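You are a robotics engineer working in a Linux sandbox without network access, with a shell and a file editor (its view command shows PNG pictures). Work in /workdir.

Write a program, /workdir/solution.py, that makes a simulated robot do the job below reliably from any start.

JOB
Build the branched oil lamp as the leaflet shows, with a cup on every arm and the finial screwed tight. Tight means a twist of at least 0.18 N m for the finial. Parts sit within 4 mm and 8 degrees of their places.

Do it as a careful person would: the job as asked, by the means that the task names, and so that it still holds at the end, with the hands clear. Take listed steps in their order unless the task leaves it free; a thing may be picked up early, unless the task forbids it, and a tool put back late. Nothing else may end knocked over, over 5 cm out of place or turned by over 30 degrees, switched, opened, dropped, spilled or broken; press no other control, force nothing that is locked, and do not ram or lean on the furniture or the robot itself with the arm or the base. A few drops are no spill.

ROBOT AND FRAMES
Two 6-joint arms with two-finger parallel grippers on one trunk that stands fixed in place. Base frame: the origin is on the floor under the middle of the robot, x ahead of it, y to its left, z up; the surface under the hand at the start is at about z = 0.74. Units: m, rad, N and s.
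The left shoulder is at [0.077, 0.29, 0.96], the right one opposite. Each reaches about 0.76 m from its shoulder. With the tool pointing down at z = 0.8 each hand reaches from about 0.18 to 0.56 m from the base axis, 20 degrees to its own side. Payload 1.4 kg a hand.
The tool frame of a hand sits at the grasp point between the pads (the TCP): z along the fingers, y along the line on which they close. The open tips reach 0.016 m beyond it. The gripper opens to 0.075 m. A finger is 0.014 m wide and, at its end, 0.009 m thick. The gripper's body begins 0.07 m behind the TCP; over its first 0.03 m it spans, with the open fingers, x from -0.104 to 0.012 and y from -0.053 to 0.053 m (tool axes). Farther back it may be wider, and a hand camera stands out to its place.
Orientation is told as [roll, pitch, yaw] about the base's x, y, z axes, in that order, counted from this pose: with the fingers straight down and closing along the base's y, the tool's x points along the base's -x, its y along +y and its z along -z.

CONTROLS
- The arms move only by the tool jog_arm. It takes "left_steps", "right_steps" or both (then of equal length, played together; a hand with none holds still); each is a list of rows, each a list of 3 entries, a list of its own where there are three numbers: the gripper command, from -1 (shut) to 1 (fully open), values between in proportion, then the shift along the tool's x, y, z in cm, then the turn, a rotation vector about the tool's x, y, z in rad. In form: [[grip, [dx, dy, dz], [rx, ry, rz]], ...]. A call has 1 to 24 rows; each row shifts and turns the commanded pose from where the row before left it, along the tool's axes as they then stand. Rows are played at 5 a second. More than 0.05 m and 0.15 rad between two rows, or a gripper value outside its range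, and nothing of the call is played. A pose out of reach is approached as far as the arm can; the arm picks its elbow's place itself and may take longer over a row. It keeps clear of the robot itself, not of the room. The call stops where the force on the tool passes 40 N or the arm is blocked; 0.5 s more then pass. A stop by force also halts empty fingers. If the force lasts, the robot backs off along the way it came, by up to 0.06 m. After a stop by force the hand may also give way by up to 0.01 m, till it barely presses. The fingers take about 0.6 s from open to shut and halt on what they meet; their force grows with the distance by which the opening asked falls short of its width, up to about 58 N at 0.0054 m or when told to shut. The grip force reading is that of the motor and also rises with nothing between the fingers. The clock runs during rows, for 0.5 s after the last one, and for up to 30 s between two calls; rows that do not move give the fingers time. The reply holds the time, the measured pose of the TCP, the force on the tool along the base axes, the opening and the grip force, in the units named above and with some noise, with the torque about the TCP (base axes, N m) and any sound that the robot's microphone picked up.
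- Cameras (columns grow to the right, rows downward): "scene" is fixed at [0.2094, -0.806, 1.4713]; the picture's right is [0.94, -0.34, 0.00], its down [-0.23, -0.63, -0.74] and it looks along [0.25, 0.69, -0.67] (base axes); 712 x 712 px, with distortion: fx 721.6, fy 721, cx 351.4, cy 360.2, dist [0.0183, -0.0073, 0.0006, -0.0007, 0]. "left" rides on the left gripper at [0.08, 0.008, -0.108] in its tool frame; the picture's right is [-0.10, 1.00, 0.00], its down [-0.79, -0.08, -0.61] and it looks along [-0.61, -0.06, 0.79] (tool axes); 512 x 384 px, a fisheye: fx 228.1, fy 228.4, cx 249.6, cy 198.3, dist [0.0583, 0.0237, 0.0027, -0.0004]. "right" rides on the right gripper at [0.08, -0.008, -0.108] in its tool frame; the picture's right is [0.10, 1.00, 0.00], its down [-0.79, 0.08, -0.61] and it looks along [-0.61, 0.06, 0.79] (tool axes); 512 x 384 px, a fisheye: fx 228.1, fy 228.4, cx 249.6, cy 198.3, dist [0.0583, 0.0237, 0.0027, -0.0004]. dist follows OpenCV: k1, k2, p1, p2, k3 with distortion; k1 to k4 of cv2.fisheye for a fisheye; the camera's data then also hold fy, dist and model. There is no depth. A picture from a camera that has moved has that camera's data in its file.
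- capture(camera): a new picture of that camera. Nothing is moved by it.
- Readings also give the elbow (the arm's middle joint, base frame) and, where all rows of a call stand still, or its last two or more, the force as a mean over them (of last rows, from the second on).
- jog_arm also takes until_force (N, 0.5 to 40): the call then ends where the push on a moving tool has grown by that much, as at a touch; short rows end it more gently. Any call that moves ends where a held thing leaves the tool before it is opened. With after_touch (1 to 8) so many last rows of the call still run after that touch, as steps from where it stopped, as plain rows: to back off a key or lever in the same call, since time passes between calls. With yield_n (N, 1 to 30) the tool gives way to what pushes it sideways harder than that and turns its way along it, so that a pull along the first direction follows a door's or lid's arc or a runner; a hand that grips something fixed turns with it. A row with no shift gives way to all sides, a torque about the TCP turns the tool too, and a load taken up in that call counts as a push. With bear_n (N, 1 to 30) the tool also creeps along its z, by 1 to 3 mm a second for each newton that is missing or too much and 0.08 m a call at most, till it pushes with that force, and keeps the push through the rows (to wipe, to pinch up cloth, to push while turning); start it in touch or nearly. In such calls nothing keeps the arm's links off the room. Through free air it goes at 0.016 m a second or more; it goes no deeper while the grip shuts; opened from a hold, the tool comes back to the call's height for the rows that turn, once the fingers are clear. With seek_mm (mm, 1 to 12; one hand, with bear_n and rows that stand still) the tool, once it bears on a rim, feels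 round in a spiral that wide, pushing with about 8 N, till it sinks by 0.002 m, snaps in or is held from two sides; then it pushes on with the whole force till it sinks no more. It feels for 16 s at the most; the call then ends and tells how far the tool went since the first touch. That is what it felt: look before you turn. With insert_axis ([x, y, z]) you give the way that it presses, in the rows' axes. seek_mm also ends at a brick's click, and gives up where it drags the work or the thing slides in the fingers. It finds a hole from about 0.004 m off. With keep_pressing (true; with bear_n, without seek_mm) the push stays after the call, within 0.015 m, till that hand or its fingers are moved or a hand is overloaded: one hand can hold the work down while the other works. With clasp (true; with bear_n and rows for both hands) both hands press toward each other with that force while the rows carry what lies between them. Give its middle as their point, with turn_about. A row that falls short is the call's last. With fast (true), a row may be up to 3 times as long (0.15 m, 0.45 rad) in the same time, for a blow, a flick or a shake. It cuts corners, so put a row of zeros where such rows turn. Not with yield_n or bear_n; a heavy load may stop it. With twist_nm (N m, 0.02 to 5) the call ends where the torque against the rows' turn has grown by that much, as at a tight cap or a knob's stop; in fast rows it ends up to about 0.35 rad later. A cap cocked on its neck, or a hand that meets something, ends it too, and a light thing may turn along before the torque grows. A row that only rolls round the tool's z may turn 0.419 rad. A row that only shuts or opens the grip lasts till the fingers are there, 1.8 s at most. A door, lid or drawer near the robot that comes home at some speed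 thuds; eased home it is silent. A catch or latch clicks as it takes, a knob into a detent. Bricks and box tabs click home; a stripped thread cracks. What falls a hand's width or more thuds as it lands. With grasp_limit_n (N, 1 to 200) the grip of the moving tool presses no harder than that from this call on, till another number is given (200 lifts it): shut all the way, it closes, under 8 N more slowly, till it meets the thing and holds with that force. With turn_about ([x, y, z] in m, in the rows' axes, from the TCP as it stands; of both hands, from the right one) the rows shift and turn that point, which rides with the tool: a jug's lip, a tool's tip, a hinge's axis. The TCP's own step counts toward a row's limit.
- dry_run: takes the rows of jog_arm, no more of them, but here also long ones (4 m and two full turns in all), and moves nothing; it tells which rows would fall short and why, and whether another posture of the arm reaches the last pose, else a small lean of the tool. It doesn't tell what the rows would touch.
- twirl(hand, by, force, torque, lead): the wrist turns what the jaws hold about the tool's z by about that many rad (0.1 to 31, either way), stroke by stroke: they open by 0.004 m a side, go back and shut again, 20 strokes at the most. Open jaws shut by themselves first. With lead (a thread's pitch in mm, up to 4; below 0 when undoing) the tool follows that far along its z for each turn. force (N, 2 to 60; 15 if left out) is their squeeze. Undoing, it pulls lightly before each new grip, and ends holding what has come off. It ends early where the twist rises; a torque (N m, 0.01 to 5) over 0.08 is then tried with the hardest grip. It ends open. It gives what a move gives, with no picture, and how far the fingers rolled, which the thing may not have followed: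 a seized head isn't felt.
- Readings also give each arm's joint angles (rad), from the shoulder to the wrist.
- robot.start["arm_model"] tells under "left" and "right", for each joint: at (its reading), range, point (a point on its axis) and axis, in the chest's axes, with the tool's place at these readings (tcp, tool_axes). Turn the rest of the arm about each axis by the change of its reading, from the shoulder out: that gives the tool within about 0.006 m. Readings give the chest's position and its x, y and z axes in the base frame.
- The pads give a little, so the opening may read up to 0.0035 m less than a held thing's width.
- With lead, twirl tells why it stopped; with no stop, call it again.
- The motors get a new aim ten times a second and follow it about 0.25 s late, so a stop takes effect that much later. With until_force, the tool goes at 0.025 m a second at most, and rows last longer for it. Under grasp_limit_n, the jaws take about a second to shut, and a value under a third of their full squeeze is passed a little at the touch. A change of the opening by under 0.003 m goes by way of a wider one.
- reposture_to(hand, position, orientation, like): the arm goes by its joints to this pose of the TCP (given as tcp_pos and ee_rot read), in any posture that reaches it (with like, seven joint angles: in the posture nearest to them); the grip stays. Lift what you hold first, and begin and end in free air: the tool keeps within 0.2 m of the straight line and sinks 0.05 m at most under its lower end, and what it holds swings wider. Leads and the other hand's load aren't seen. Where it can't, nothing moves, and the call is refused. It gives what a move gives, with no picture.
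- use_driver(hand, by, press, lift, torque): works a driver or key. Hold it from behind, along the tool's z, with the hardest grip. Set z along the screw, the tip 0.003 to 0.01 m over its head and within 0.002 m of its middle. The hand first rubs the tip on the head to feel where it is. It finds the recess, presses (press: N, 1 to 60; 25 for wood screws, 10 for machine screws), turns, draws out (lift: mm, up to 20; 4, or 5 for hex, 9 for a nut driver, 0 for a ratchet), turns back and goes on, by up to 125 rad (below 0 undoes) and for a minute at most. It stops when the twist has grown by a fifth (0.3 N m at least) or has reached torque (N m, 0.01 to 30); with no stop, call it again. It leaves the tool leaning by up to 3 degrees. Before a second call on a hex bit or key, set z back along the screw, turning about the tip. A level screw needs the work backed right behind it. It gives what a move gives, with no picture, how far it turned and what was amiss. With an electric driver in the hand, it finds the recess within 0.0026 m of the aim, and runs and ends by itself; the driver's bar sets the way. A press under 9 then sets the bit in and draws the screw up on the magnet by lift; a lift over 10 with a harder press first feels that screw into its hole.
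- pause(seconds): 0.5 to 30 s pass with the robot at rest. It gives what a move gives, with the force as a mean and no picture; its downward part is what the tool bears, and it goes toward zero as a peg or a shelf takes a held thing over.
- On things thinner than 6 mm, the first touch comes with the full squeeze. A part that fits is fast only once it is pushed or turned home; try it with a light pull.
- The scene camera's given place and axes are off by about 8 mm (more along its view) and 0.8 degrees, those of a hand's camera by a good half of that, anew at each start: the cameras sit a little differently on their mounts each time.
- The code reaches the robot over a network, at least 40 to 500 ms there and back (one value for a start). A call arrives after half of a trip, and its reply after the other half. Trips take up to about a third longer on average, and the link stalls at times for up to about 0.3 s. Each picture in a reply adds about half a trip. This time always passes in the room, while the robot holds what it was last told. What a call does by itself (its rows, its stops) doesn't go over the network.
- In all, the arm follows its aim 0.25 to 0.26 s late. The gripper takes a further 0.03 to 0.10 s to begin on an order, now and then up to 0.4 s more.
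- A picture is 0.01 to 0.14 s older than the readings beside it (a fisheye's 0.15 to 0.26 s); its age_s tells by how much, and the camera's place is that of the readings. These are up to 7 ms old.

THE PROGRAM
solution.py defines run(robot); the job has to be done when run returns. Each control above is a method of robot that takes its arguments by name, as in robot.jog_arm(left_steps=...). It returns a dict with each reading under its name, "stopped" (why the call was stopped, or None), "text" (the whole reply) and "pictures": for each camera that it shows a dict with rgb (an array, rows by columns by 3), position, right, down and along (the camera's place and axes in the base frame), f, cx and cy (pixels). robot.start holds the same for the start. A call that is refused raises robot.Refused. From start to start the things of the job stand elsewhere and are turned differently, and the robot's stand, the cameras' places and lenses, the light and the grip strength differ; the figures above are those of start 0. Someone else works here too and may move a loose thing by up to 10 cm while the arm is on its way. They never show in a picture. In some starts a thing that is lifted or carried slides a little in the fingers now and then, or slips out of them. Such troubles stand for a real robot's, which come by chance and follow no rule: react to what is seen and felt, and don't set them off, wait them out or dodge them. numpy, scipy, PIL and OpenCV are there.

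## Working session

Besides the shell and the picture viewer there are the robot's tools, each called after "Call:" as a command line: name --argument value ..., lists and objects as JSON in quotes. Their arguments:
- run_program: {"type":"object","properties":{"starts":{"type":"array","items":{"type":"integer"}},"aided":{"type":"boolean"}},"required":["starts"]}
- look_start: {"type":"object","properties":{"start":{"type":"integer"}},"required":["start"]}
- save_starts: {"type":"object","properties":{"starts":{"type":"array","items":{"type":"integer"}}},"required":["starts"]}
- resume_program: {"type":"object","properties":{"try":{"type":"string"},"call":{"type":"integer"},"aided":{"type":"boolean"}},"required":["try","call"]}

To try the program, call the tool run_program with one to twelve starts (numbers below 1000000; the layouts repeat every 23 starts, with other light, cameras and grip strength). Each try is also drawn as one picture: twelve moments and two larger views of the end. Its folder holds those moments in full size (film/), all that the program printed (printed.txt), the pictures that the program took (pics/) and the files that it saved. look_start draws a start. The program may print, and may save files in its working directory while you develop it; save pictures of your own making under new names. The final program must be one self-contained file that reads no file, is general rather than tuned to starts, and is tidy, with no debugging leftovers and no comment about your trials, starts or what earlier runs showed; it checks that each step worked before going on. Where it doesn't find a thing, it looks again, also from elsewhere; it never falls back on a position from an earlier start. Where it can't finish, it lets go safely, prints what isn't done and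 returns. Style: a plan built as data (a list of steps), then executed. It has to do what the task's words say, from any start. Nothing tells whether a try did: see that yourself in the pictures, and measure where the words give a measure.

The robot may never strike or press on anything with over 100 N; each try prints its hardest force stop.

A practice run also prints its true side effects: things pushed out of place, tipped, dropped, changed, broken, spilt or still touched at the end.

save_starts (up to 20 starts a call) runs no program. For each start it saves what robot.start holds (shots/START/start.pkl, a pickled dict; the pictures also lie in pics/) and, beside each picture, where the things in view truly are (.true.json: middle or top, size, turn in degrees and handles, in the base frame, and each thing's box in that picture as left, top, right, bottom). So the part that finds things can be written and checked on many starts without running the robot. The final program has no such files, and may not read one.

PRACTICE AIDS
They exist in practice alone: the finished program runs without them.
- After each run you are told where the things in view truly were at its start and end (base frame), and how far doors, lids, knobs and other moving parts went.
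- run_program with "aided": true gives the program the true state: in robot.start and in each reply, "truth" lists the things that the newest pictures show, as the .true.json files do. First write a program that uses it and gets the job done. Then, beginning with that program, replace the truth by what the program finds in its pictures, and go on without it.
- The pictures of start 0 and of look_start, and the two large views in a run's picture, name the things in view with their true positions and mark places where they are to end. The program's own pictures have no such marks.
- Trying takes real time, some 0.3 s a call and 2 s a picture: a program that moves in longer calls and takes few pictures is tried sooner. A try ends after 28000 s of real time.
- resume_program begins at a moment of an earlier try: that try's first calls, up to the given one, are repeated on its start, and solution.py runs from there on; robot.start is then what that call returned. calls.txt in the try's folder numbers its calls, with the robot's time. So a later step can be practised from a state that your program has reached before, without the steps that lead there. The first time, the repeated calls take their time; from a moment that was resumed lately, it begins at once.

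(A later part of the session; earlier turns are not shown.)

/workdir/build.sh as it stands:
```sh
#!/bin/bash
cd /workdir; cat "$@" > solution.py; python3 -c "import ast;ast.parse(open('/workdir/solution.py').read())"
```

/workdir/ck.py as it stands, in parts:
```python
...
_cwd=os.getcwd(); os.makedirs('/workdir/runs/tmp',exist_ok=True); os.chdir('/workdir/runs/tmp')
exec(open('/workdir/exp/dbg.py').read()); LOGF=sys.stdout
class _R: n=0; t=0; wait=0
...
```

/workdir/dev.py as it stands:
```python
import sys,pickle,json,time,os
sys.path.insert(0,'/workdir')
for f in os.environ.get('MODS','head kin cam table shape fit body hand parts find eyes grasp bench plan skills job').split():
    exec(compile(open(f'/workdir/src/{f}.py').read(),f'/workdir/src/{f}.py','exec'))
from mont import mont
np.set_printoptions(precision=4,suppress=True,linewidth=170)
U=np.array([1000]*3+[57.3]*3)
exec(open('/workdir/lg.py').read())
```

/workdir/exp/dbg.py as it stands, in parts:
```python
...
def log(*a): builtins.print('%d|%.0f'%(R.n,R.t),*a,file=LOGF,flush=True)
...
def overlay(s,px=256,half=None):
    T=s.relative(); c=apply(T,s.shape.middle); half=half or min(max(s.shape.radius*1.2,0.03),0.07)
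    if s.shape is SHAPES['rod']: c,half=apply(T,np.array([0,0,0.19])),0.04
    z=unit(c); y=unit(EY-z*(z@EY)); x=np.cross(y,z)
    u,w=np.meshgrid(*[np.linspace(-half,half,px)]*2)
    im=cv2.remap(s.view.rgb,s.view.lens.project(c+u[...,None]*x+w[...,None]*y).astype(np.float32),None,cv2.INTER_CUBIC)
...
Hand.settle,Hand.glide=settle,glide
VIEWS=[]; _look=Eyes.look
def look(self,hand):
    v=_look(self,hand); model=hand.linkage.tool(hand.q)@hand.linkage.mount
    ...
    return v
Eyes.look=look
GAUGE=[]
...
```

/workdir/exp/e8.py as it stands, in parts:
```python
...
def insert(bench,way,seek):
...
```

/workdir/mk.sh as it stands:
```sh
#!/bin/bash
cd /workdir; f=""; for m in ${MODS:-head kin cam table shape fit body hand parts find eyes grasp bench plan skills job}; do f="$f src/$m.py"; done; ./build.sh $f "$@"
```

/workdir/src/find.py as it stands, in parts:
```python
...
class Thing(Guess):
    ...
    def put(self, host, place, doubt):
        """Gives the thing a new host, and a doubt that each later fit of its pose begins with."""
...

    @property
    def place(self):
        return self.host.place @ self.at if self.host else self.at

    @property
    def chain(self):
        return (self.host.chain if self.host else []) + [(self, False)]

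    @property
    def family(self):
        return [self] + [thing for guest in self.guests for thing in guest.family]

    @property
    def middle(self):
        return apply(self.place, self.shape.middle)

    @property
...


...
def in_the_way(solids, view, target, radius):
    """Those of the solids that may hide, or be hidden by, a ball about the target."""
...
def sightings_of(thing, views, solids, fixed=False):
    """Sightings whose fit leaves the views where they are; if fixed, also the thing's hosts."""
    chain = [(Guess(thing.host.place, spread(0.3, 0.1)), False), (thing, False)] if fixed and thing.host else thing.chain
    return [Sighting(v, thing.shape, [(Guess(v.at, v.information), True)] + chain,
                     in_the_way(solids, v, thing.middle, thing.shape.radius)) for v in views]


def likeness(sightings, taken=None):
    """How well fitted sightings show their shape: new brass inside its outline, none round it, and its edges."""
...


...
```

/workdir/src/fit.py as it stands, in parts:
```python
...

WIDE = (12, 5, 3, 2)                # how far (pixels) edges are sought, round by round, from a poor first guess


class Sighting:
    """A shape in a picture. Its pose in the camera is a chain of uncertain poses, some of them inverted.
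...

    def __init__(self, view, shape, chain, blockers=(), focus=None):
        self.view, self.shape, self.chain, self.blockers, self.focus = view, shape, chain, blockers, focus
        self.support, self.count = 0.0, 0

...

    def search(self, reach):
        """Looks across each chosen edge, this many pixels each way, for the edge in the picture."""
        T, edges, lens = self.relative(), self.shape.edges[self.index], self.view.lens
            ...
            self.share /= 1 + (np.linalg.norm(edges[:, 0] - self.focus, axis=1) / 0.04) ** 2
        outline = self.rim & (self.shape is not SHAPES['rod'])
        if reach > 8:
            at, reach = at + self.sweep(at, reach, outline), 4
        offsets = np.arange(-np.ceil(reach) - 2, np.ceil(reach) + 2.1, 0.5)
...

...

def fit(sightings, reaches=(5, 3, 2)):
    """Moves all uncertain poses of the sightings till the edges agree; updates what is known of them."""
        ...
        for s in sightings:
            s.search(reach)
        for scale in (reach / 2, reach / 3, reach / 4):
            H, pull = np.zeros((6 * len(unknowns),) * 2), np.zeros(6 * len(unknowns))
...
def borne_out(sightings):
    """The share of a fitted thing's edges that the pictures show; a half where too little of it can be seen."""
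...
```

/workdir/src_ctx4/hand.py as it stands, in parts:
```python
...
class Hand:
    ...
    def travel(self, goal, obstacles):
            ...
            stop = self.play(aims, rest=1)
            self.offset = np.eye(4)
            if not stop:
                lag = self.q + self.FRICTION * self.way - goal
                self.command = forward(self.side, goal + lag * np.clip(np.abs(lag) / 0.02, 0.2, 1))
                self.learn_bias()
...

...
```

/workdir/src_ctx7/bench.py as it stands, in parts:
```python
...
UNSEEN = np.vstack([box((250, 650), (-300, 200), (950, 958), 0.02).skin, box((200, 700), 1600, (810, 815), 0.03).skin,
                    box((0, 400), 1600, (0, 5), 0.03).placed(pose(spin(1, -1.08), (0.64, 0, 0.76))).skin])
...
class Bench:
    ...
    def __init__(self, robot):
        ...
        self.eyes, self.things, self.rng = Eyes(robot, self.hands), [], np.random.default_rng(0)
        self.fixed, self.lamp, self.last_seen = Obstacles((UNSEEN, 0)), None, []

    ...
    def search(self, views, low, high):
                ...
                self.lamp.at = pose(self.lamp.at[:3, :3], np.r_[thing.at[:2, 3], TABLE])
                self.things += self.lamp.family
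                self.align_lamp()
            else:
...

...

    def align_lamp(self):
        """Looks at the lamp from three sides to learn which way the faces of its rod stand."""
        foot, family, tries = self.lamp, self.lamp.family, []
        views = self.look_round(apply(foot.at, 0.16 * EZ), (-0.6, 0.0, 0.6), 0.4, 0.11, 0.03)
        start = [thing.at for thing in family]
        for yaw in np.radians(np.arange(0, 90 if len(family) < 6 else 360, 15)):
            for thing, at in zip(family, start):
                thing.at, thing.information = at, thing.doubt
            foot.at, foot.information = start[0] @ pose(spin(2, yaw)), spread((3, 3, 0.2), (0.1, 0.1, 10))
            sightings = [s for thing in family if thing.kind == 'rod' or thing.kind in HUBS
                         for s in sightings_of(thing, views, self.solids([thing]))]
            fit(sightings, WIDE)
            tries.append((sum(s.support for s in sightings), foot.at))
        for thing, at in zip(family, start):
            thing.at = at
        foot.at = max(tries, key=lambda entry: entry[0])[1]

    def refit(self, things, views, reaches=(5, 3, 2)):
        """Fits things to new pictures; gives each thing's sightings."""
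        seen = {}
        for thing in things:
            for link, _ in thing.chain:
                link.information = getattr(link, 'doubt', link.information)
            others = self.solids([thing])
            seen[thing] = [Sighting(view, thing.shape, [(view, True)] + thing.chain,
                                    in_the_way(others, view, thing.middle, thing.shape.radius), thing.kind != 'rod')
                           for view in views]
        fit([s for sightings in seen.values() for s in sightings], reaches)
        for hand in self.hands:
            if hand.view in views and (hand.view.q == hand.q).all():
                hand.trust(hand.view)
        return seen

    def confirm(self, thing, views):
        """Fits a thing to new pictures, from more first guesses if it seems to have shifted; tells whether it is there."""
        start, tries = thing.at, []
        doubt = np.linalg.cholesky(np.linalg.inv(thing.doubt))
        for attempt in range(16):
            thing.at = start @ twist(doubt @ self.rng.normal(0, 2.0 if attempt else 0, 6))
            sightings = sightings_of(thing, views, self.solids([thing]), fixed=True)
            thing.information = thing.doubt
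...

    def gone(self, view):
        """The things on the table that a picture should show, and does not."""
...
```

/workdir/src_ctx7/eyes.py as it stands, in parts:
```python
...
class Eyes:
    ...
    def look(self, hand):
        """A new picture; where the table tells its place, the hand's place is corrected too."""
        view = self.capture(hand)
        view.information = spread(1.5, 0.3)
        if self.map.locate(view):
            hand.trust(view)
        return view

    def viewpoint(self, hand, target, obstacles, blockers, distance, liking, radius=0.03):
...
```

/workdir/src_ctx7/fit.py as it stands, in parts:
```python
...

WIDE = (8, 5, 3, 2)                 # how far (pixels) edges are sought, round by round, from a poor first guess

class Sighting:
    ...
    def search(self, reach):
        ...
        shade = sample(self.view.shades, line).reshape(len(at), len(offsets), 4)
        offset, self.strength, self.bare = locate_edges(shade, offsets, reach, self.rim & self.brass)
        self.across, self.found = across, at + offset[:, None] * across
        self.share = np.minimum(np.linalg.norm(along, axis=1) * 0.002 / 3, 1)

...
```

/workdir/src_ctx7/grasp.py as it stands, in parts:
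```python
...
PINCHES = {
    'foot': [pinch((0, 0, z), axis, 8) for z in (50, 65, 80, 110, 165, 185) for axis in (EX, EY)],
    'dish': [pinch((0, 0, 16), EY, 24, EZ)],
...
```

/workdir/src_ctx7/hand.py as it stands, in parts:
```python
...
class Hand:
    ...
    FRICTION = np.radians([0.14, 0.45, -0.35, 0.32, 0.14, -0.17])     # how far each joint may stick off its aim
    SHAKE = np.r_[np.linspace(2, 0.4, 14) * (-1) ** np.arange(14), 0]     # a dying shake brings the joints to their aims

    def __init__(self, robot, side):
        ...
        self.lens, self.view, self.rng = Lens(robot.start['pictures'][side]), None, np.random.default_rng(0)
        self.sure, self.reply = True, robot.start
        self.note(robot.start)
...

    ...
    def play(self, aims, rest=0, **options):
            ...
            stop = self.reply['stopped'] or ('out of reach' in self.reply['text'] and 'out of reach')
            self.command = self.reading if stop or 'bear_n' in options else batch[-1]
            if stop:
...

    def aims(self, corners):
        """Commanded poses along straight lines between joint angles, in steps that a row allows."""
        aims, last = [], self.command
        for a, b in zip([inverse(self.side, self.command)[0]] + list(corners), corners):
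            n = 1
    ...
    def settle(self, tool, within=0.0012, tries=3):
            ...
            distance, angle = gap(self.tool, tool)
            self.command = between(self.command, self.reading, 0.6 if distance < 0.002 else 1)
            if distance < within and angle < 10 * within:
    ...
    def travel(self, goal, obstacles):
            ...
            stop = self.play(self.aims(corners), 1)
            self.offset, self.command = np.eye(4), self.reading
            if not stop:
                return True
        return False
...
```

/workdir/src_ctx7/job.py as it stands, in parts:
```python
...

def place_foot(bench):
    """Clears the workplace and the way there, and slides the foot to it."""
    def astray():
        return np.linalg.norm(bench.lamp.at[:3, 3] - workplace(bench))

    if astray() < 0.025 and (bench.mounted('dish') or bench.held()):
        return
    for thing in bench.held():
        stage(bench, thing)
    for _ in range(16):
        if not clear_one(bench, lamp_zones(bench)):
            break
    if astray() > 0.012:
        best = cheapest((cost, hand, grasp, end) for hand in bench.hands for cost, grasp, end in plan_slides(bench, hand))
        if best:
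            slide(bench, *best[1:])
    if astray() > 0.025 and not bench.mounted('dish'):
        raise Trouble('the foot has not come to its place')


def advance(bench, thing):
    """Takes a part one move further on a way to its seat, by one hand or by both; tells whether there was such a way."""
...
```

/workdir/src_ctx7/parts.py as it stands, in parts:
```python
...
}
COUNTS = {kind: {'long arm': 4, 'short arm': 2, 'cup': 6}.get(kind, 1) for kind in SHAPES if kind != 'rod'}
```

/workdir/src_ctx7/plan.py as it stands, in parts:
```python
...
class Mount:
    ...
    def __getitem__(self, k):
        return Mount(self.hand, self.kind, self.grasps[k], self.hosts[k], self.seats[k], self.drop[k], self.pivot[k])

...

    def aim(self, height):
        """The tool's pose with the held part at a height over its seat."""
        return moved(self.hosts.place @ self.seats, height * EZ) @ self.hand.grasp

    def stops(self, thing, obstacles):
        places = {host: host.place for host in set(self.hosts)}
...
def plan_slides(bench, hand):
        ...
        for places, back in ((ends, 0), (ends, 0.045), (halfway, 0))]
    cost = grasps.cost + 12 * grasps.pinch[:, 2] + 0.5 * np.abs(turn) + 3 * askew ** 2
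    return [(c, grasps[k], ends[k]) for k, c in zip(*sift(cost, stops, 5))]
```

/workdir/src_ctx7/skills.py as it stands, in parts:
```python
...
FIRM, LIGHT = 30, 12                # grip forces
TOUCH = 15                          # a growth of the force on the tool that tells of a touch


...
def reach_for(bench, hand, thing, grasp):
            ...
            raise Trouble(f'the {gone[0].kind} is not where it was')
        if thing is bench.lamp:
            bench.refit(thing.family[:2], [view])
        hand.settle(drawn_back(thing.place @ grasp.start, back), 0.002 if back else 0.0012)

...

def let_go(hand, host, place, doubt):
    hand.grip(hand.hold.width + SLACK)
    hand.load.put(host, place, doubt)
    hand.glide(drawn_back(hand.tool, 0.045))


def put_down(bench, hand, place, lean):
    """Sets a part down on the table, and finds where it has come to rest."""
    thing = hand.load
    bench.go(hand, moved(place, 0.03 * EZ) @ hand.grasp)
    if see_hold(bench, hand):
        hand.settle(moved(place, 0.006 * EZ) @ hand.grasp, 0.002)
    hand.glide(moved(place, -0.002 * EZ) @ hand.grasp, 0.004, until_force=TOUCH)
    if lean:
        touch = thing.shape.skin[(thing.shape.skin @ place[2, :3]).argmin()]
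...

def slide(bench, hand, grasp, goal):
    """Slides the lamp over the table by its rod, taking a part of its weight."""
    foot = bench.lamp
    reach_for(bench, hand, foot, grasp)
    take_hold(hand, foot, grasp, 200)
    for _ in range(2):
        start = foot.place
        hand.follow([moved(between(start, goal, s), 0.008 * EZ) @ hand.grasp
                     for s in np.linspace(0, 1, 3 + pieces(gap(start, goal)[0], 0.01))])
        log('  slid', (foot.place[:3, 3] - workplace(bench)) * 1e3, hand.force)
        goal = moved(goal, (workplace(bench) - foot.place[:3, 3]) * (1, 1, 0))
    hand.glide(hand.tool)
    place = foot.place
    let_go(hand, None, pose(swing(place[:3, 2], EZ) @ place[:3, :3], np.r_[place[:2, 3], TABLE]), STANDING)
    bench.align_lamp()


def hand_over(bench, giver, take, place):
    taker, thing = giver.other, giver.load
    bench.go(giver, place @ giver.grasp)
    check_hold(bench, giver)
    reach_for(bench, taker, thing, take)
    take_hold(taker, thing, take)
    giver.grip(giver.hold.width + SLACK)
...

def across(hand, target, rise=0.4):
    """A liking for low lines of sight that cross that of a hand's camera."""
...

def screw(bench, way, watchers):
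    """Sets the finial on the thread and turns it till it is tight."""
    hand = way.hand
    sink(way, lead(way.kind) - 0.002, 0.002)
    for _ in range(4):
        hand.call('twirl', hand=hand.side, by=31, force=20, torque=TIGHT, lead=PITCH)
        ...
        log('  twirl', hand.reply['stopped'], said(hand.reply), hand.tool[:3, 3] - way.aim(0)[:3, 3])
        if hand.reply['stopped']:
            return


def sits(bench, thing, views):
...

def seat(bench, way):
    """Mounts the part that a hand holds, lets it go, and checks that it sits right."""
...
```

```bash
cd /workdir && cp src_ctx7/find.py src/find.py && cat > edit.py <<'E'
def sub(path,old,new,count=1):
    s=open(path).read(); assert old in s,(path,old[:60]); open(path,'w').write(s.replace(old,new,count))
def block(path,start,end,new):
    s=open(path).read(); i=s.index(start); j=s.index(end,i+1) if end else len(s); open(path,'w').write(s[:i]+new+s[j:])
E
python3 - <<'E'
exec(open('edit.py').read())
sub('src/fit.py','WIDE = (12, 5, 3, 2) ','WIDE = (8, 5, 3, 2)  ')
sub('src/fit.py','''blockers=(), focus=None):
        self.view, self.shape, self.chain, self.blockers, self.focus = view, shape, chain, blockers, focus
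        self.support, self.count = 0.0, 0''','''blockers=(), brass=True, focus=None):
        self.view, self.shape, self.chain, self.blockers, self.brass = view, shape, chain, blockers, brass
        self.focus, self.support, self.count = focus, 0.0, 0''')
sub('src/fit.py','''    def search(self, reach):
        """Looks across each chosen edge, this many pixels each way, for the edge in the picture."""''','''    def search(self, reach, sweep=False):
        """Looks across each chosen edge, this many pixels each way, for the edge in the picture; or for all at once."""''')
sub('src/fit.py','''self.rim & (self.shape is not SHAPES['rod'])
        if reach > 8:
''','''self.rim & self.brass
        if sweep:
''')
sub('src/fit.py','def fit(sightings, reaches=(5, 3, 2)):','def fit(sightings, reaches=(5, 3, 2), sweep=False):')
sub('src/fit.py','s.search(reach)\n','s.search(reach, sweep and reach == reaches[0])\n')
sub('src/fit.py','''from a poor first guess
''','''from a poor first guess
SWEPT = (12, 5, 3, 2)               # the same, if the first round sweeps the whole shape over the picture
''')

# ---- hand: burden
sub('src/hand.py','''    SHAKE = np.r_''','''    STIFFNESS = np.array([80, 80, 80, 10, 10, 10])                    # N m per rad
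    SHAKE = np.r_''')
sub('src/hand.py','self.sure, self.reply = True, robot.start','self.sure, self.reply, self.burden = True, robot.start, np.zeros(3)')
sub('src/hand.py','''        """Commanded poses along straight lines between joint angles, in steps that a row allows."""
        aims, last = [], self.command
''','''        """Commanded poses along straight lines between joint angles, in steps that a row allows."""
        aims, last, corners = [], self.command, [self.braced(q) for q in corners]
''')
sub('src/hand.py','''    def aims(self, corners):''','''    def braced(self, q):
        """What to ask of the soft joints, so that they come to these angles under the force that the tool is to bear."""
        rates = (forward(self.side, q + 1e-6 * np.eye(6)) - forward(self.side, q))[:, :3, 3] / 1e-6
        return q - rates @ self.burden / self.STIFFNESS

    def trim(self, share=1.0):
        """Takes what the hand, at rest in free air, lies off its command as an offset to make up for from now on."""
        self.command = between(self.command, forward(self.side, self.braced(self.q)), share)

    def aims(self, corners):''')
sub('src/hand.py','self.command = between(self.command, self.reading, 0.6 if distance < 0.002 else 1)','self.trim(0.6 if distance < 0.002 else 1)')
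sub('src/hand.py','''            self.offset, self.command = np.eye(4), self.reading
            if not stop:
                return True''','''            self.offset = np.eye(4)
            if not stop:
                self.trim()
                return True''')
sub('src/hand.py',"self.command = self.reading if stop or 'bear_n' in options else batch[-1]","self.command = self.reading if stop else batch[-1]")
sub('src/parts.py','COUNTS = {','''WEIGHTS = {'foot': 19, 'dish': 3, 'short baluster': 1.6, 'tall baluster': 1.4, 'cross hub': 2.6, 'straight hub': 1.6,
           'long arm': 0.65, 'short arm': 0.5, 'cup': 0.65, 'bowl': 1.3, 'finial': 1.2}                      # N
COUNTS = {''')

# ---- eyes
sub('src/eyes.py','''        view = self.capture(hand)
        view.information = spread(1.5, 0.3)
        if self.map.locate(view):
            hand.trust(view)
        return view
''','''        view = self.glance(hand)
        if self.map.locate(view):
            hand.trust(view)
        return view

    def glance(self, hand):
        """A new picture from where the joints' readings put the camera."""
        view = self.capture(hand)
        view.information = spread(2, 0.4)
        return view
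''')

# ---- bench
block('src/bench.py','    def align_lamp(self):','    def gone(self, view):','''    def align_lamp(self):
        """Looks at the lamp from two sides to learn just where it stands, and how its hubs are turned."""
        foot, family, tries = self.lamp, self.lamp.family, []
        views = self.look_round(apply(foot.at, 0.11 * EZ), (-0.7, 0.7), 0.7, 0.19, 0.1)
        start = [thing.at for thing in family]
        for yaw in np.radians(np.arange(0, 360, 10) if self.mounted('cross hub') else [0]):
            foot.at = start[0] @ pose(spin(2, yaw))
            seen = self.refit(family[:2] + [thing for thing in family if 'hub' in thing.kind or thing.kind in HUBS], views, True)
            tries.append((borne_out(sum(seen.values(), [])), [thing.at for thing in family]))
            for thing, at in zip(family, start):
                thing.at = at
        for thing, at in zip(family, max(tries, key=lambda entry: entry[0])[1]):
            thing.at = at

    def refit(self, things, views, sweep=False, focus=None):
        """Fits things to new pictures, most of all about a point of focus; gives each thing's sightings."""
        seen = {}
        for thing in things:
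            for link, _ in thing.chain:
                link.information = getattr(link, 'doubt', link.information)
            others, near = self.solids([thing]), None if focus is None else apply(inv(thing.place), focus)
            seen[thing] = [Sighting(view, thing.shape, [(view, True)] + thing.chain,
                                    in_the_way(others, view, thing.middle, thing.shape.radius), thing.kind != 'rod', near)
                           for view in views]
        fit(sum(seen.values(), []), SWEPT if sweep else SWEPT[2:], sweep)
        for hand in self.hands:
            if hand.view in views and (hand.view.q == hand.q).all():
                hand.trust(hand.view)
        return seen

    def confirm(self, thing, views):
        """Fits a thing to new pictures, from more first guesses if it seems to have shifted; tells whether it is there."""
        start, tries = thing.at, []
        doubt = np.linalg.cholesky(np.linalg.inv(thing.doubt))
        for attempt in range(12):
            thing.at = start @ twist(doubt @ self.rng.normal(0, 2.0 if attempt > 1 else 0, 6))
            sightings = sightings_of(thing, views, self.solids([thing]), fixed=True)
            thing.information = thing.doubt
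            fit(sightings, SWEPT if attempt % 2 else WIDE, attempt % 2)
            tries.append((borne_out(sightings) + 0.1 * (attempt == 0), thing.at, [s.chain[0][0].at for s in sightings]))
            if max(tries[:2], key=lambda entry: entry[0])[0] > 0.75:
                break
        share, thing.at, cameras = max(tries, key=lambda entry: entry[0])
        before = [view.at for view in views]
        if share > 0.3:
            for view, at in zip(views, cameras):
                if view is not thing.chain[0][0]:
                    view.at = at
            if borne_out(self.refit([thing], views)[thing]) > 0.4:
                return True
        thing.at = start
        for view, at in zip(views, before):
            view.at = at
        return False

''')
E
grep -n "hand.q == \|view.q" src/*.py; sed -n 20,75p src/table.py
```

```text
src/bench.py:151:            if hand.view in views and (hand.view.q == hand.q).all():
src/eyes.py:21:        view.q, hand.view = hand.q, view
src/eyes.py:53:                        view.at = hand.linkage.tool(view.q) @ hand.linkage.mount
src/hand.py:65:        self.offset = view.at @ inv(self.linkage.tool(view.q) @ self.linkage.mount)
        t = self.TILE
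        rows, cols = np.meshgrid(*(np.arange(n // t) * t + (t - 1) / 2 for n in self.SHAPE), indexing='ij')
        X = apply(inv(camera), self.points(np.stack([rows, cols], -1)))
        uv = view.lens.project(X).astype(np.float32)
        grain = (X * X).sum(-1) / max(camera[2, 3] - TABLE, 0.01) / view.lens.f[0]
        bare = cv2.erode(view.table().astype(np.uint8), np.ones((5, 5), np.uint8))
        i, j = np.nonzero(cv2.remap(bare, uv, None, cv2.INTER_NEAREST) * (grain < 0.0035))
        if len(i) < 20:
            return None
        box = np.s_[max(i.min() - 2, 0):i.max() + 3, max(j.min() - 2, 0):j.max() + 3]
        window = tuple(slice(b.start * t, b.start * t + n * t) for b, n in zip(box, grain[box].shape))
        uv = cv2.resize(uv[box], None, fx=t, fy=t, interpolation=cv2.INTER_LINEAR)
        grain = cv2.resize(grain[box].astype(np.float32), None, fx=t, fy=t)
        shade = cv2.GaussianBlur(np.log(view.rgb[..., 1:].sum(-1, dtype=np.float32) + 8), (0, 0), 0.6)
        shade = cv2.remap(shade, uv, None, cv2.INTER_LINEAR)
        seen = cv2.remap(bare, uv, None, cv2.INTER_NEAREST) * (grain < 0.0035).astype(np.uint8)
        seen = cv2.erode(seen, np.ones((5, 5), np.uint8)).astype(np.float32)
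        fine, coarse = (cv2.GaussianBlur(shade * seen, (0, 0), s) / (cv2.GaussianBlur(seen, (0, 0), s) + 1e-4)
                        for s in (1.3, 5.0))
        return window, np.clip(fine - coarse, -0.08, 0.08) * seen, seen / (grain * 1000 + 1) ** 4

    def add(self, view):
        flat = self.flatten(view, view.at)
        if flat:
            window, texture, worth = flat
            self.total[window] += texture * worth
            self.weight[window] += worth
            self.texture[window] = self.total[window] / (self.weight[window] + 1e-9)

    def match(self, view, camera, half, reach, step, likeness=0.5, most=260):
        """Patches of the mosaic found again in the picture: their cells and their pixels."""
        flat = self.flatten(view, camera)
        if not flat:
            return np.zeros((0, 2), int), np.zeros((0, 2))
        window, texture, worth = flat
        known, corner, rim = self.texture[window], np.array([w.start for w in window]), half + reach
        shared = cv2.blur(((worth > 0) & (self.weight[window] > 0)).astype(np.float32), (2 * half + 1,) * 2)
        first = -corner % step
        cells = np.argwhere(shared[first[0]::step, first[1]::step] > 0.55) * step + first
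        cells = cells[::1 + len(cells) // most]
        if not len(cells):
            return cells, np.zeros((0, 2))
        side, span = 2 * half + 1, 2 * reach + 1
        size, n = (fft.next_fast_len(2 * rim + 1, True),) * 2, np.arange(len(cells))
        energy = cv2.boxFilter(texture * texture, -1, (side, side), normalize=False, borderType=cv2.BORDER_CONSTANT)
        patch, area, energy = (sliding_window_view(np.pad(image, r), (2 * r + 1,) * 2)[cells[:, 0], cells[:, 1]]
                               for image, r in ((known, half), (texture, rim), (energy, reach)))
        c = fft.irfft2(fft.rfft2(area, size) * np.conj(fft.rfft2(patch, size)), size)[:, :span, :span]
        c /= np.sqrt(np.maximum(energy, 1e-3) * (patch * patch).sum((1, 2), keepdims=True) + 1e-9)
        peak = np.stack(np.unravel_index(c.reshape(len(c), -1).argmax(1), (span, span)), -1)
        a, b = np.clip(peak, 1, span - 2).T
        top = c[n, a, b]
        fraction = [(lo - hi) / (2 * (lo + hi) - 4 * top - 1e-9)
                    for lo, hi in ((c[n, a - 1, b], c[n, a + 1, b]), (c[n, a, b - 1], c[n, a, b + 1]))]
        good = (top > likeness) & (peak[:, 0] == a) & (peak[:, 1] == b)
        found = self.points((cells + corner + peak - reach + np.transpose(fraction))[good])
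```

```bash
cd /workdir && python3 - <<'E'
exec(open('edit.py').read())
sub('src/bench.py','if hand.view in views and (hand.view.q == hand.q).all():','if hand.view in views and np.abs(hand.view.q - hand.q).max() < 0.01:')
block('src/find.py','    chain = [(Guess(thing.host.place','def likeness','''    chain = [(Guess(thing.host.place, spread(0.3, 0.1)), False), (thing, False)] if fixed and thing.host else thing.chain
    return [Sighting(v, thing.shape, chain[-1:] if v is thing.chain[0][0] else [(Guess(v.at, v.information), True)] + chain,
                     in_the_way(solids, v, thing.middle, thing.shape.radius), thing.kind != 'rod') for v in views]


''')
sub('src/hand.py','self.sure, self.reply, self.burden = True, robot.start, np.zeros(3)','self.sure, self.reply, self.contact = True, robot.start, np.zeros(3)')
sub('src/hand.py','''        """What to ask of the soft joints, so that they come to these angles under the force that the tool is to bear."""
''','''        """What to ask of the soft joints, so that they come to these angles under the load and the contact that is meant."""
''')
sub('src/hand.py','return q - rates @ self.burden / self.STIFFNESS','return q - rates @ (self.contact - self.weight * EZ) / self.STIFFNESS')
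sub('src/hand.py','''    @property
    def grasp(self):''','''    @property
    def weight(self):
        return sum(WEIGHTS[thing.kind] for load in self.guests for thing in load.family)

    @property
    def grasp(self):''')
sub('src/parts.py',"WEIGHTS = {'foot': 19, 'dish'","WEIGHTS = {'foot': 18, 'rod': 1, 'dish'")
sub('src/bench.py','self.fixed, self.lamp, self.last_seen = Obstacles((UNSEEN, 0)), None, []','self.fixed, self.lamp, self.squared, self.last_seen = Obstacles((UNSEEN, 0)), None, False, []')
sub('src/bench.py','''                self.things += self.lamp.family
''','''                self.things, self.squared = self.things + self.lamp.family, bool(self.mounted('cross hub'))
''')
sub('src/plan.py','''    def stops(self, thing, obstacles):''','''    @property
    def height(self):
        """How far the held part is above its seat."""
        return (self.hand.tool - self.aim(0))[2, 3]

    @property
    def mouth(self):
        """Where the part first meets its host."""
        return (self.hosts.place @ self.seats)[:3, 3] + lead(self.kind) * (self.kind not in HUBS) * EZ

    def path(self):
        """Points all over the arm, wherever it goes while it mounts the part."""
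        tools = [stop.tools[0] for stop in self[None].stops(self.hand.load, None) if type(stop) is Stop]
        return skin_of([solid for q in self.hand.joints(np.array(tools))[0] for solid in self.hand.solids(q)])

    def stops(self, thing, obstacles):''')
sub('src/plan.py','''        return Mount(self.hand, self.kind, self.grasps[k], self.hosts[k], self.seats[k], self.drop[k], self.pivot[k])''','''        return Mount(self.hand, self.kind, self.grasps[k], *(np.asarray(a)[k] for a in (self.hosts, self.seats, self.drop, self.pivot)))''')
sub('src/plan.py',"'foot': [pinch" if False else "    cost = grasps.cost + 12 * grasps.pinch[:, 2]","    cost = grasps.cost + 25 * grasps.pinch[:, 2]")

block('src/skills.py','def let_go(','def put_down(','''def let_go(hand, host, place, doubt):
    """Eases a part's weight on to what is under it, opens the fingers and draws them back."""
    hand.contact = hand.weight * EZ
    hand.glide(hand.tool)
    hand.contact = np.zeros(3)
    hand.grip(hand.hold.width + SLACK)
    hand.load.put(host, place, doubt)
    hand.glide(drawn_back(hand.tool, 0.045))


''')
sub('src/skills.py',"    hand.glide(moved(place, -0.002 * EZ) @ hand.grasp, 0.004, until_force=TOUCH)\n","    hand.glide(moved(place, -0.002 * EZ) @ hand.grasp, 0.004)\n")
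sub('src/skills.py',"TOUCH = 15                          # a growth of the force on the tool that tells of a touch\n","")
block('src/skills.py','def slide(','def hand_over(','''def slide(bench, hand, grasp, goal):
    """Slides the lamp over the table by its rod, taking a part of its weight. The pads turn the rod square to them."""
    def standing():
        place = foot.place
        return pose(swing(place[:3, 2], EZ) @ place[:3, :3], np.r_[apply(place, grasp.pinch)[:2], TABLE])

    foot = bench.lamp
    reach_for(bench, hand, foot, grasp)
    take_hold(hand, foot, grasp, 200)
    for _ in range(3):
        start = standing()
        way = (goal - start)[:3, 3]
        hand.contact = (hand.weight - 11) * (EZ - 0.5 * way / max(np.linalg.norm(way), 0.01))
        hand.follow([between(start, goal, s) @ hand.grasp for s in np.linspace(0, 1, 3 + pieces(np.linalg.norm(way), 0.01))])
        log('  slid', untwist(inv(goal @ hand.grasp) @ hand.tool) * U, hand.force, hand.width)
        if gap(standing(), goal)[0] < 0.01:
            break
    bench.squared = hand.width < 0.0088
    let_go(hand, None, standing() @ pose(spin(2, 0.8 * (hand.width > 0.01))), spread((2, 2, 0.2), (0.1, 0.1, 0.7)))
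    bench.align_lamp()


''')
sub('src/skills.py','''        if thing is bench.lamp:
            bench.refit(thing.family[:2], [view])
''','''        if thing is bench.lamp:
            bench.refit(thing.family[:2], [view], True)
''')
block('src/skills.py','def across(','def screw(','''GAP = 0.003                         # how far above its host a part is lined up
TAPS = 0.0005 * np.sqrt(np.arange(10))[:, None] * spin(2, 2.4 * np.arange(10))[:, :, 0]       # where to try, round the aim


def watch_seat(bench, way, view):
    """A low picture of a seat by the free hand, across the line of sight of another picture, and out of the way."""
    other = unit((view.at[:3, 3] - way.mouth) * (1, 1, 0))
    return bench.watch(way.hand.other, way.mouth, lambda toward: -2.5 * (toward @ other) ** 2 - 4 * (toward[:, 2] - 0.3) ** 2,
                       0.12, 0.035, Obstacles((way.path(), 0.012)))


def line_up(bench, way, watchers):
    """Brings a held part just over its seat, by pictures that show both; gives the hands that now watch the seat."""
    hand, host, thing = way.hand, way.hosts, way.hand.load
    views = [bench.eyes.glance(each) for each in [hand] + watchers]
    views += watch_seat(bench, way, views[-1])
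    things = [thing, host] + [host.host] * (host.kind in HUBS)
    for doubtful in (thing, host, None):
        seen = bench.refit(things, views, True, way.mouth)
        if min(borne_out(seen[thing]), borne_out(seen[host])) > 0.45:
            break
        if doubtful and borne_out(seen[doubtful]) <= 0.45:
            bench.confirm(doubtful, views)
    log('  off', untwist(inv(host.place @ way.seats) @ thing.place) * U - [0, 0, lead(way.kind) * 1000, 0, 0, 0])
    if borne_out(seen[thing]) < 0.35:
        hand.sure = False
        raise Trouble(f'the {thing.kind} does not sit in the fingers as it should')
    if borne_out(seen[host]) < 0.25:
        bench.lose(bench.lamp)
        raise Trouble(f'the {host.kind} is not where it was')
    hand.settle(way.aim(lead(way.kind) + GAP), 0.001)
    return [hand.other] * (len(views) > 1)


def enter(way):
    """Taps a part on its host, here and there about its aim, till it goes in; tells whether it did."""
    top = lead(way.kind)
    for aside in TAPS:
        way.hand.follow([moved(way.aim(top + height), aside) for height in (GAP, GAP, 0, -0.003, -0.006)])
        log('  tap', aside[:2] * 1e3, (way.hand.tool - way.aim(top))[:3, 3] * 1e3)
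        if way.height < top - 0.003:
            return True
    return False


def sink(way, height):
    """Lowers a part to a height over its seat, stretch by stretch, wiggling it where it sticks; tells whether it got there."""
    for _ in range(12):
        goal = max(height, way.height - 0.02)
        way.hand.glide(way.aim(goal), 0.005, shake=goal == height)
        if way.height > goal + 0.007:
            turns = [pose(spin(2, yaw)) for yaw in (0.1, 0.2, 0.1, 0, -0.1, -0.2, -0.1, 0)]
            way.hand.follow([way.aim(goal + 0.005, turn) for turn in turns], True)
            log('  wiggled', (way.height - goal) * 1e3)
        if goal == height or way.height > goal + 0.012:
            break
    return way.height < height + 0.007


def lift_off(way, height):
    """Lifts a part off its seat, stretch by stretch; tells whether it came."""
    for _ in range(12):
        way.hand.glide(way.aim(min(way.height + 0.025, height)), 0.006)
        if way.height > height - 0.004:
            return True
    return False


def plug(bench, way, watchers):
    """Pushes an arm's peg down its socket, or a cup down its pin; tells whether the pictures show it there."""
    sink(way, -0.003)
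    bench.refit([way.hand.load, way.hosts], [bench.eyes.glance(each) for each in [way.hand] + watchers], True, way.mouth)
    log('  plugged', untwist(inv(way.hosts.place @ way.seats) @ way.hand.load.place) * U)
    return way.height < 0.003


def thread(bench, way, watchers):
    """Lowers a part down the rod; tells whether it went."""
    hand, thing = way.hand, way.hand.load
    if way.pivot:
        if not sink(way, way.turning):
            return False
        place, grasp = thing.place, hand.hold.as_held(hand)
        hand.grip(0.0, grasp_limit_n=LIGHT)
        hand.follow([place @ grasp.pivoted(s * way.pivot).tools for s in np.linspace(0, 1, 12)])
        hand.grip(0.0, grasp_limit_n=FIRM)
        in_hand(hand, thing, place)
        bench.confirm(thing, [bench.eyes.glance(hand)])
    return sink(way, way.drop - 0.001) or bool(way.pivot)


''')
sub('src/skills.py','''    sink(way, lead(way.kind) - 0.002, 0.002)
''','')
sub('src/skills.py','''        if hand.reply['stopped']:
            return
''','''        if hand.reply['stopped']:
            return True
    return True
''')
block('src/skills.py','def seat(bench',None,'''def insert(bench, way):
    """Gets a held part from over its seat on to it, in several tries; gives the hands that watch."""
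    finish, watchers = screw if way.kind == 'finial' else thread if way.kind in HEIGHTS else plug, line_up(bench, way, [])
    for _ in range(4):
        watchers = line_up(bench, way, watchers)
        if enter(way) and finish(bench, way, watchers):
            return watchers
        if not lift_off(way, lead(way.kind) + GAP):
            return watchers
    raise Trouble(f'the {way.kind} does not go on the {way.hosts.kind}')


def seat(bench, way):
    """Mounts the part that a hand holds, lets it go, and checks that it sits right."""
    hand, host, thing, above = way.hand, way.hosts, way.hand.load, lead(way.kind) + hover(way.kind)
    bench.go(hand, way.aim(above))
    check_hold(bench, hand)
    try:
        watchers = insert(bench, way)
    except Trouble:
        lift_off(way, above)
        raise
    log('  end', untwist(inv(host.place @ way.seats) @ thing.place) * U)
    thing.seat = way.seats
    let_go(hand, host, host.place @ thing.seat, SEATED)
    check_seat(bench, thing, [bench.eyes.glance(each) for each in [hand] + watchers])
''')
sub('src/plan.py','''    def aim(self, height):
        """The tool's pose with the held part at a height over its seat."""
        return moved(self.hosts.place @ self.seats, height * EZ) @ self.hand.grasp''','''    def aim(self, height, turn=np.eye(4)):
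        """The tool's pose with the held part at a height over its seat."""
        return moved(self.hosts.place @ self.seats, height * EZ) @ turn @ self.hand.grasp''')
block('src/job.py','def place_foot','def advance','''def place_foot(bench):
    """Clears the workplace and the way there, and slides the foot to it."""
    for _ in range(3):
        if bench.squared and np.linalg.norm(bench.lamp.at[:3, 3] - workplace(bench)) < 0.025:
            return
        for thing in bench.held():
            stage(bench, thing)
        for _ in range(16):
            if not clear_one(bench, lamp_zones(bench)):
                break
        best = cheapest((cost, hand, grasp, end) for hand in bench.hands for cost, grasp, end in plan_slides(bench, hand))
        if best:
            slide(bench, *best[1:])
    if not bench.mounted('cross hub'):
        raise Trouble('the foot has not come to its place')


''')
sub('exp/dbg.py','''VIEWS=[]; _look=Eyes.look
def look(self,hand):''','''VIEWS=[]; _look=Eyes.glance
def look(self,hand):''')
sub('exp/dbg.py','Eyes.look=look','Eyes.glance=look')
sub('exp/dbg.py',"    if s.shape is SHAPES['rod']: c,half=apply(T,np.array([0,0,0.19])),0.04\n","    if s.shape is SHAPES['rod']: c,half=apply(T,np.array([0,0,0.19])),0.04\n    if s.focus is not None: c,half=apply(T,s.focus),0.035\n")
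E
cat mock.py | head -80; cat mockall.sh
```

```text
exec(open('/workdir/dev.py').read())
import traceback, builtins
os.makedirs('runs/mock',exist_ok=True)
class Mock:
    class Refused(Exception): pass
    def __init__(s):
        s.start=pickle.load(open('/workdir/shots/0/start.pkl','rb')); s.r=dict(s.start); s.calls=s.pics=s.rows=0; s.block={k:0 for k in SIDES}; s.bench=None
        s.T={k:pose(Rotation.from_euler('xyz',s.r[k+'_ee_rot']).as_matrix()@DOWN,s.r[k+'_tcp_pos']) for k in SIDES}
    def jog_arm(s,**k):
        s.calls+=1; text=''
        for side in SIDES:
            Q=[]
            for g,d,r in k.get(side+'_steps',[]):
                assert np.linalg.norm(d)<=5 and np.linalg.norm(r)<=(0.419 if abs(r[0])+abs(r[1])+np.abs(d).sum()<1e-9 else 0.15),(d,r)
                T=s.T[side]@twist(np.r_[np.array(d)/100,r]); s.rows+=1
                q,room=inverse(side,T)
                if min((q-Q_LOW).min(),(Q_HIGH-q).min())<-0.01 or room<-0.3: text='out of reach'; log('   MOCK out of reach',side,np.degrees(q).round()); break
                s.T[side]=T; w=0.0375*(g+1); Q.append(q)
                if w>s.block[side]: s.block[side]=0
                s.r[side+'_width']=max(w,s.block[side])
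            s.r[side+'_tcp_pos']=s.T[side][:3,3]; s.r[side+'_ee_rot']=Rotation.from_matrix(s.T[side][:3,:3]@DOWN).as_euler('xyz')
        return dict(s.r,stopped=None,text=text)
    def twirl(s,**k): s.calls+=1; s.block[k['hand']]=0; s.r[k['hand']+'_width']+=0.008; return dict(s.r,stopped='the twist rose',text='tight')
def log(*a): builtins.print('%d'%M.calls,*a,file=LOGF,flush=True)
print=log; SETBACKS=2
class S:
    support,count=0.9,100
def look(self,hand):
    M.pics+=1; v=View(M.start['pictures'][hand.side],hand.lens,hand.place,hand.side); v.q=hand.q; hand.view=v; return v
Eyes.look=look
Bench.confirm=lambda self,t,v:True
Bench.refit=lambda self,things,views,*a:{t:[S] for t in things}
Bench.gone=lambda self,v:[]
def align_lamp(self):
    v=self.look_round(apply(self.lamp.at,0.16*EZ),(-0.6,0,0.6),0.4,0.11,0.03)
    if len(v)<3: log('   WARN align views',len(v))
Bench.align_lamp=align_lamp
def unshape(d): s=Shape(); s.__dict__.update(d); return s
def survey(self):
    B=pickle.load(open(f'ds/{N}_bench.pkl','rb')); C=self.clutter=Clutter.__new__(Clutter); C.__dict__.update(B['clutter'])
    C.top=(unshape(B['top'][0]),B['top'][1]); C.rack=[(unshape(s),a) for s,a in B['rack']]
    for h in self.hands: self.park(h)
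    if not any(k=='foot' for k,_ in B['things']): B['things']+=[(k,a) for k,a,*_ in pickle.load(open(f'ds/{N}_found.pkl','rb')) if k=='foot']
    for k,at in B['things']:
        t=Thing(k,at)
        if k=='foot': self.lamp=t; t.at=pose(spin(2,N*1.0),np.r_[at[:2,3],TABLE]); Thing('rod',t.at).put(t,t.at,spread(0.2,0.1))
        self.things+=t.family
    self.fixed=Obstacles((C.points,0.001)); self.eyes.map=True; self.align_lamp()
Bench.survey=survey
Bench.search=lambda *a:0
_take=take_hold
def take_hold(hand,thing,grasp,*a):
    M.block[hand.side]=float(grasp.width); _take(hand,thing,grasp,*a)
def traced(name):
    f=globals()[name]
    def g(*a,**k):
        t=time.process_time(); c=M.calls; r=f(*a,**k)
        d=[x.side if isinstance(x,Hand) else '%s%s'%(x.kind,x.middle[:2].round(2)) if isinstance(x,Thing) else x.hand.side+' pivot %.2f drop %.3f'%(x.pivot,x.drop) if isinstance(x,Mount) else '' for x in a]
        log('  ',name,*[x for x in d if x],'cpu %.1f'%(time.process_time()-t),len(r) if isinstance(r,list) else '' if r is None else bool(r)); STAT[name]=STAT.get(name,0)+1; return r
    globals()[name]=g
for name in os.environ.get('TR','pick put_down slide hand_over seat plan_direct plan_pass plan_stagings plan_slides').split(): traced(name)
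_watch=Bench.watch
def watch(self,hand,*a,**k):
    r=_watch(self,hand,*a,**k)
    if not r: log('   WARN no viewpoint',hand.side,a[0].round(3)); STAT['noview']=STAT.get('noview',0)+1
    return r
Bench.watch=watch
_follow=Hand.follow
def follow(self,tools,*a,**k):
    if BENCH.lamp and len(tools):
        q=self.joints(np.array(tools))[0]; near=[t for t in BENCH.things if np.linalg.norm(t.middle-self.tool[:3,3])<0.0 or t.host is self]
        r=BENCH.obstacles([x for t in near for x in t.family]+(self.other.guests)).room(self.solids(q))
        if r.min()<-0.001: log('   WARN glide room %.1f'%(r.min()*1e3),self.side,traceback.extract_stack()[-3].name,traceback.extract_stack()[-4].name); STAT['tight']=STAT.get('tight',0)+1
    return _follow(self,tools,*a,**k)
Hand.follow=follow
if __name__=='__main__':
  for N in map(int,sys.argv[1:]):
    LOGF=open(f'runs/mock/{N}.txt','w'); M=Mock(); STAT={}; t0=time.process_time(); BENCH=Bench(M); done='all'
    try:
        name=''
#!/bin/bash
cd /workdir; export OMP_NUM_THREADS=1; echo ${@:-$(seq 23 45)} | xargs -n1 -P2 python3 mock.py > v/mock.txt 2>&1; sort v/mock.txt
```

```bash
cd /workdir && export OMP_NUM_THREADS=1 && python3 - <<'E'
exec(open('edit.py').read())
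sub('mock.py','Eyes.look=look','Eyes.look=Eyes.glance=look; Hand.STIFFNESS=Hand.STIFFNESS*1e9')
sub('mock.py',"v=self.look_round(apply(self.lamp.at,0.16*EZ),(-0.6,0,0.6),0.4,0.11,0.03)\n    if len(v)<3","v=self.look_round(apply(self.lamp.at,0.11*EZ),(-0.7,0.7),0.7,0.19,0.1)\n    if len(v)<2")
E
./mk.sh && time ./mockall.sh 26 27; grep -c . runs/mock/26.txt; grep WARN runs/mock/2[67].txt | head -20
```

```text
26 EXC  calls 501 rows 5793 pics 235 cpu 131 {'slide': 1, 'pick': 20, 'noview': 23, 'hand_over': 6, 'tight': 1, 'put_down': 1}
27 EXC  calls 532 rows 5948 pics 235 cpu 162 {'pick': 24, 'tight': 2, 'put_down': 5, 'slide': 1, 'noview': 28, 'hand_over': 5}
352
runs/mock/26.txt:35    WARN no viewpoint left [ 0.361 -0.109  0.958]
runs/mock/26.txt:36    WARN no viewpoint left [ 0.361 -0.109  0.958]
runs/mock/26.txt:93    WARN no viewpoint left [ 0.361 -0.109  0.958]
runs/mock/26.txt:94    WARN no viewpoint left [ 0.361 -0.109  0.958]
runs/mock/26.txt:136    WARN no viewpoint right [ 0.349 -0.092  0.834]
runs/mock/26.txt:156    WARN glide room -25.3 right settle reach_for
runs/mock/26.txt:173    WARN no viewpoint left [ 0.372 -0.127  0.834]
runs/mock/26.txt:203    WARN no viewpoint left [ 0.378 -0.098  0.834]
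runs/mock/26.txt:247    WARN no viewpoint left [ 0.343 -0.121  0.834]
runs/mock/26.txt:263    WARN no viewpoint right [ 0.302 -0.021  0.866]
runs/mock/26.txt:264    WARN no viewpoint right [ 0.302 -0.021  0.866]
runs/mock/26.txt:283    WARN no viewpoint left [ 0.42  -0.197  0.866]
runs/mock/26.txt:300    WARN no viewpoint left [ 0.273 -0.168  0.866]
runs/mock/26.txt:301    WARN no viewpoint left [ 0.273 -0.168  0.866]
runs/mock/26.txt:335    WARN no viewpoint left [ 0.361 -0.109  0.958]
runs/mock/26.txt:336    WARN no viewpoint left [ 0.361 -0.109  0.958]
runs/mock/26.txt:356    WARN no viewpoint left [ 0.361 -0.109  0.958]
runs/mock/26.txt:357    WARN no viewpoint left [ 0.361 -0.109  0.958]
runs/mock/26.txt:386    WARN no viewpoint left [ 0.349 -0.092  0.912]
runs/mock/26.txt:416    WARN no viewpoint left [ 0.372 -0.127  0.912]
real	2m44.639s
user	4m43.155s
sys	0m11.931s
```

```bash
cd /workdir && tail -12 runs/mock/26.txt | cut -c1-200; sed -n 145,160p runs/mock/26.txt; sed -n 80,100p mock.py
```

```text
    t=time.process_time(); c=M.calls; r=f(*a,**k)
                                        ~^^^^^^^^
  File "/workdir/src/skills.py", line 275, in seat
    watchers = insert(bench, way)
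  File "/workdir/src/skills.py", line 262, in insert
    if enter(way) and finish(bench, way, watchers):
                      ~~~~~~^^^^^^^^^^^^^^^^^^^^^^
  File "/workdir/src/skills.py", line 232, in screw
    log('  twirl', hand.reply['stopped'], said(hand.reply), hand.tool[:3, 3] - way.aim(0)[:3, 3])
                                          ^^^^
NameError: name 'said' is not defined. Did you mean: 'slide'?

253 mount cup 1 of 6
253    plan_direct left cup[0.39 0.06] cpu 0.5 40
253    plan_direct right cup[0.39 0.06] cpu 0.7 28
259   width 40.6 of 40.6
260    pick left cup[0.39 0.06] cpu 0.4 
260    plan_direct left cup[0.39 0.06] cpu 0.1 50
263    WARN no viewpoint right [ 0.302 -0.021  0.866]
263   off [-0.0072  0.022  25.0014  0.004   0.0013 -0.    ]
264    WARN no viewpoint right [ 0.302 -0.021  0.866]
264   off [-0.0074  0.0225  3.0002  0.0042  0.0014 -0.    ]
266   tap [0. 0.] [ -0.6861   0.9117 -10.49  ]
267   plugged [-0.0075  0.0229 -3.0005  0.0044  0.0014 -0.    ]
267   end [-0.0075  0.0229 -3.0005  0.0044  0.0014 -0.    ]
270   sits [-0.  0.  0.  0.  0. -0.]
270    seat left pivot -0.00 drop 0.000 cpu 3.0 
270 mount cup 2 of 6
        name=''
        def logged(n,f):
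            def g(*a): log(n); f(*a)
            return g
        un=carry_out(BENCH,[(n,logged(n,f),a) for n,f,a in PLAN])
        if un: done='FAIL ['+un[0]+']'
    except Exception: log(traceback.format_exc()); done='EXC '+name
    builtins.print(N,done,'calls',M.calls,'rows',M.rows,'pics',M.pics,'cpu %.0f'%(time.process_time()-t0),{k:v for k,v in STAT.items() if not k.startswith(('plan','best','seat'))},flush=True)
```

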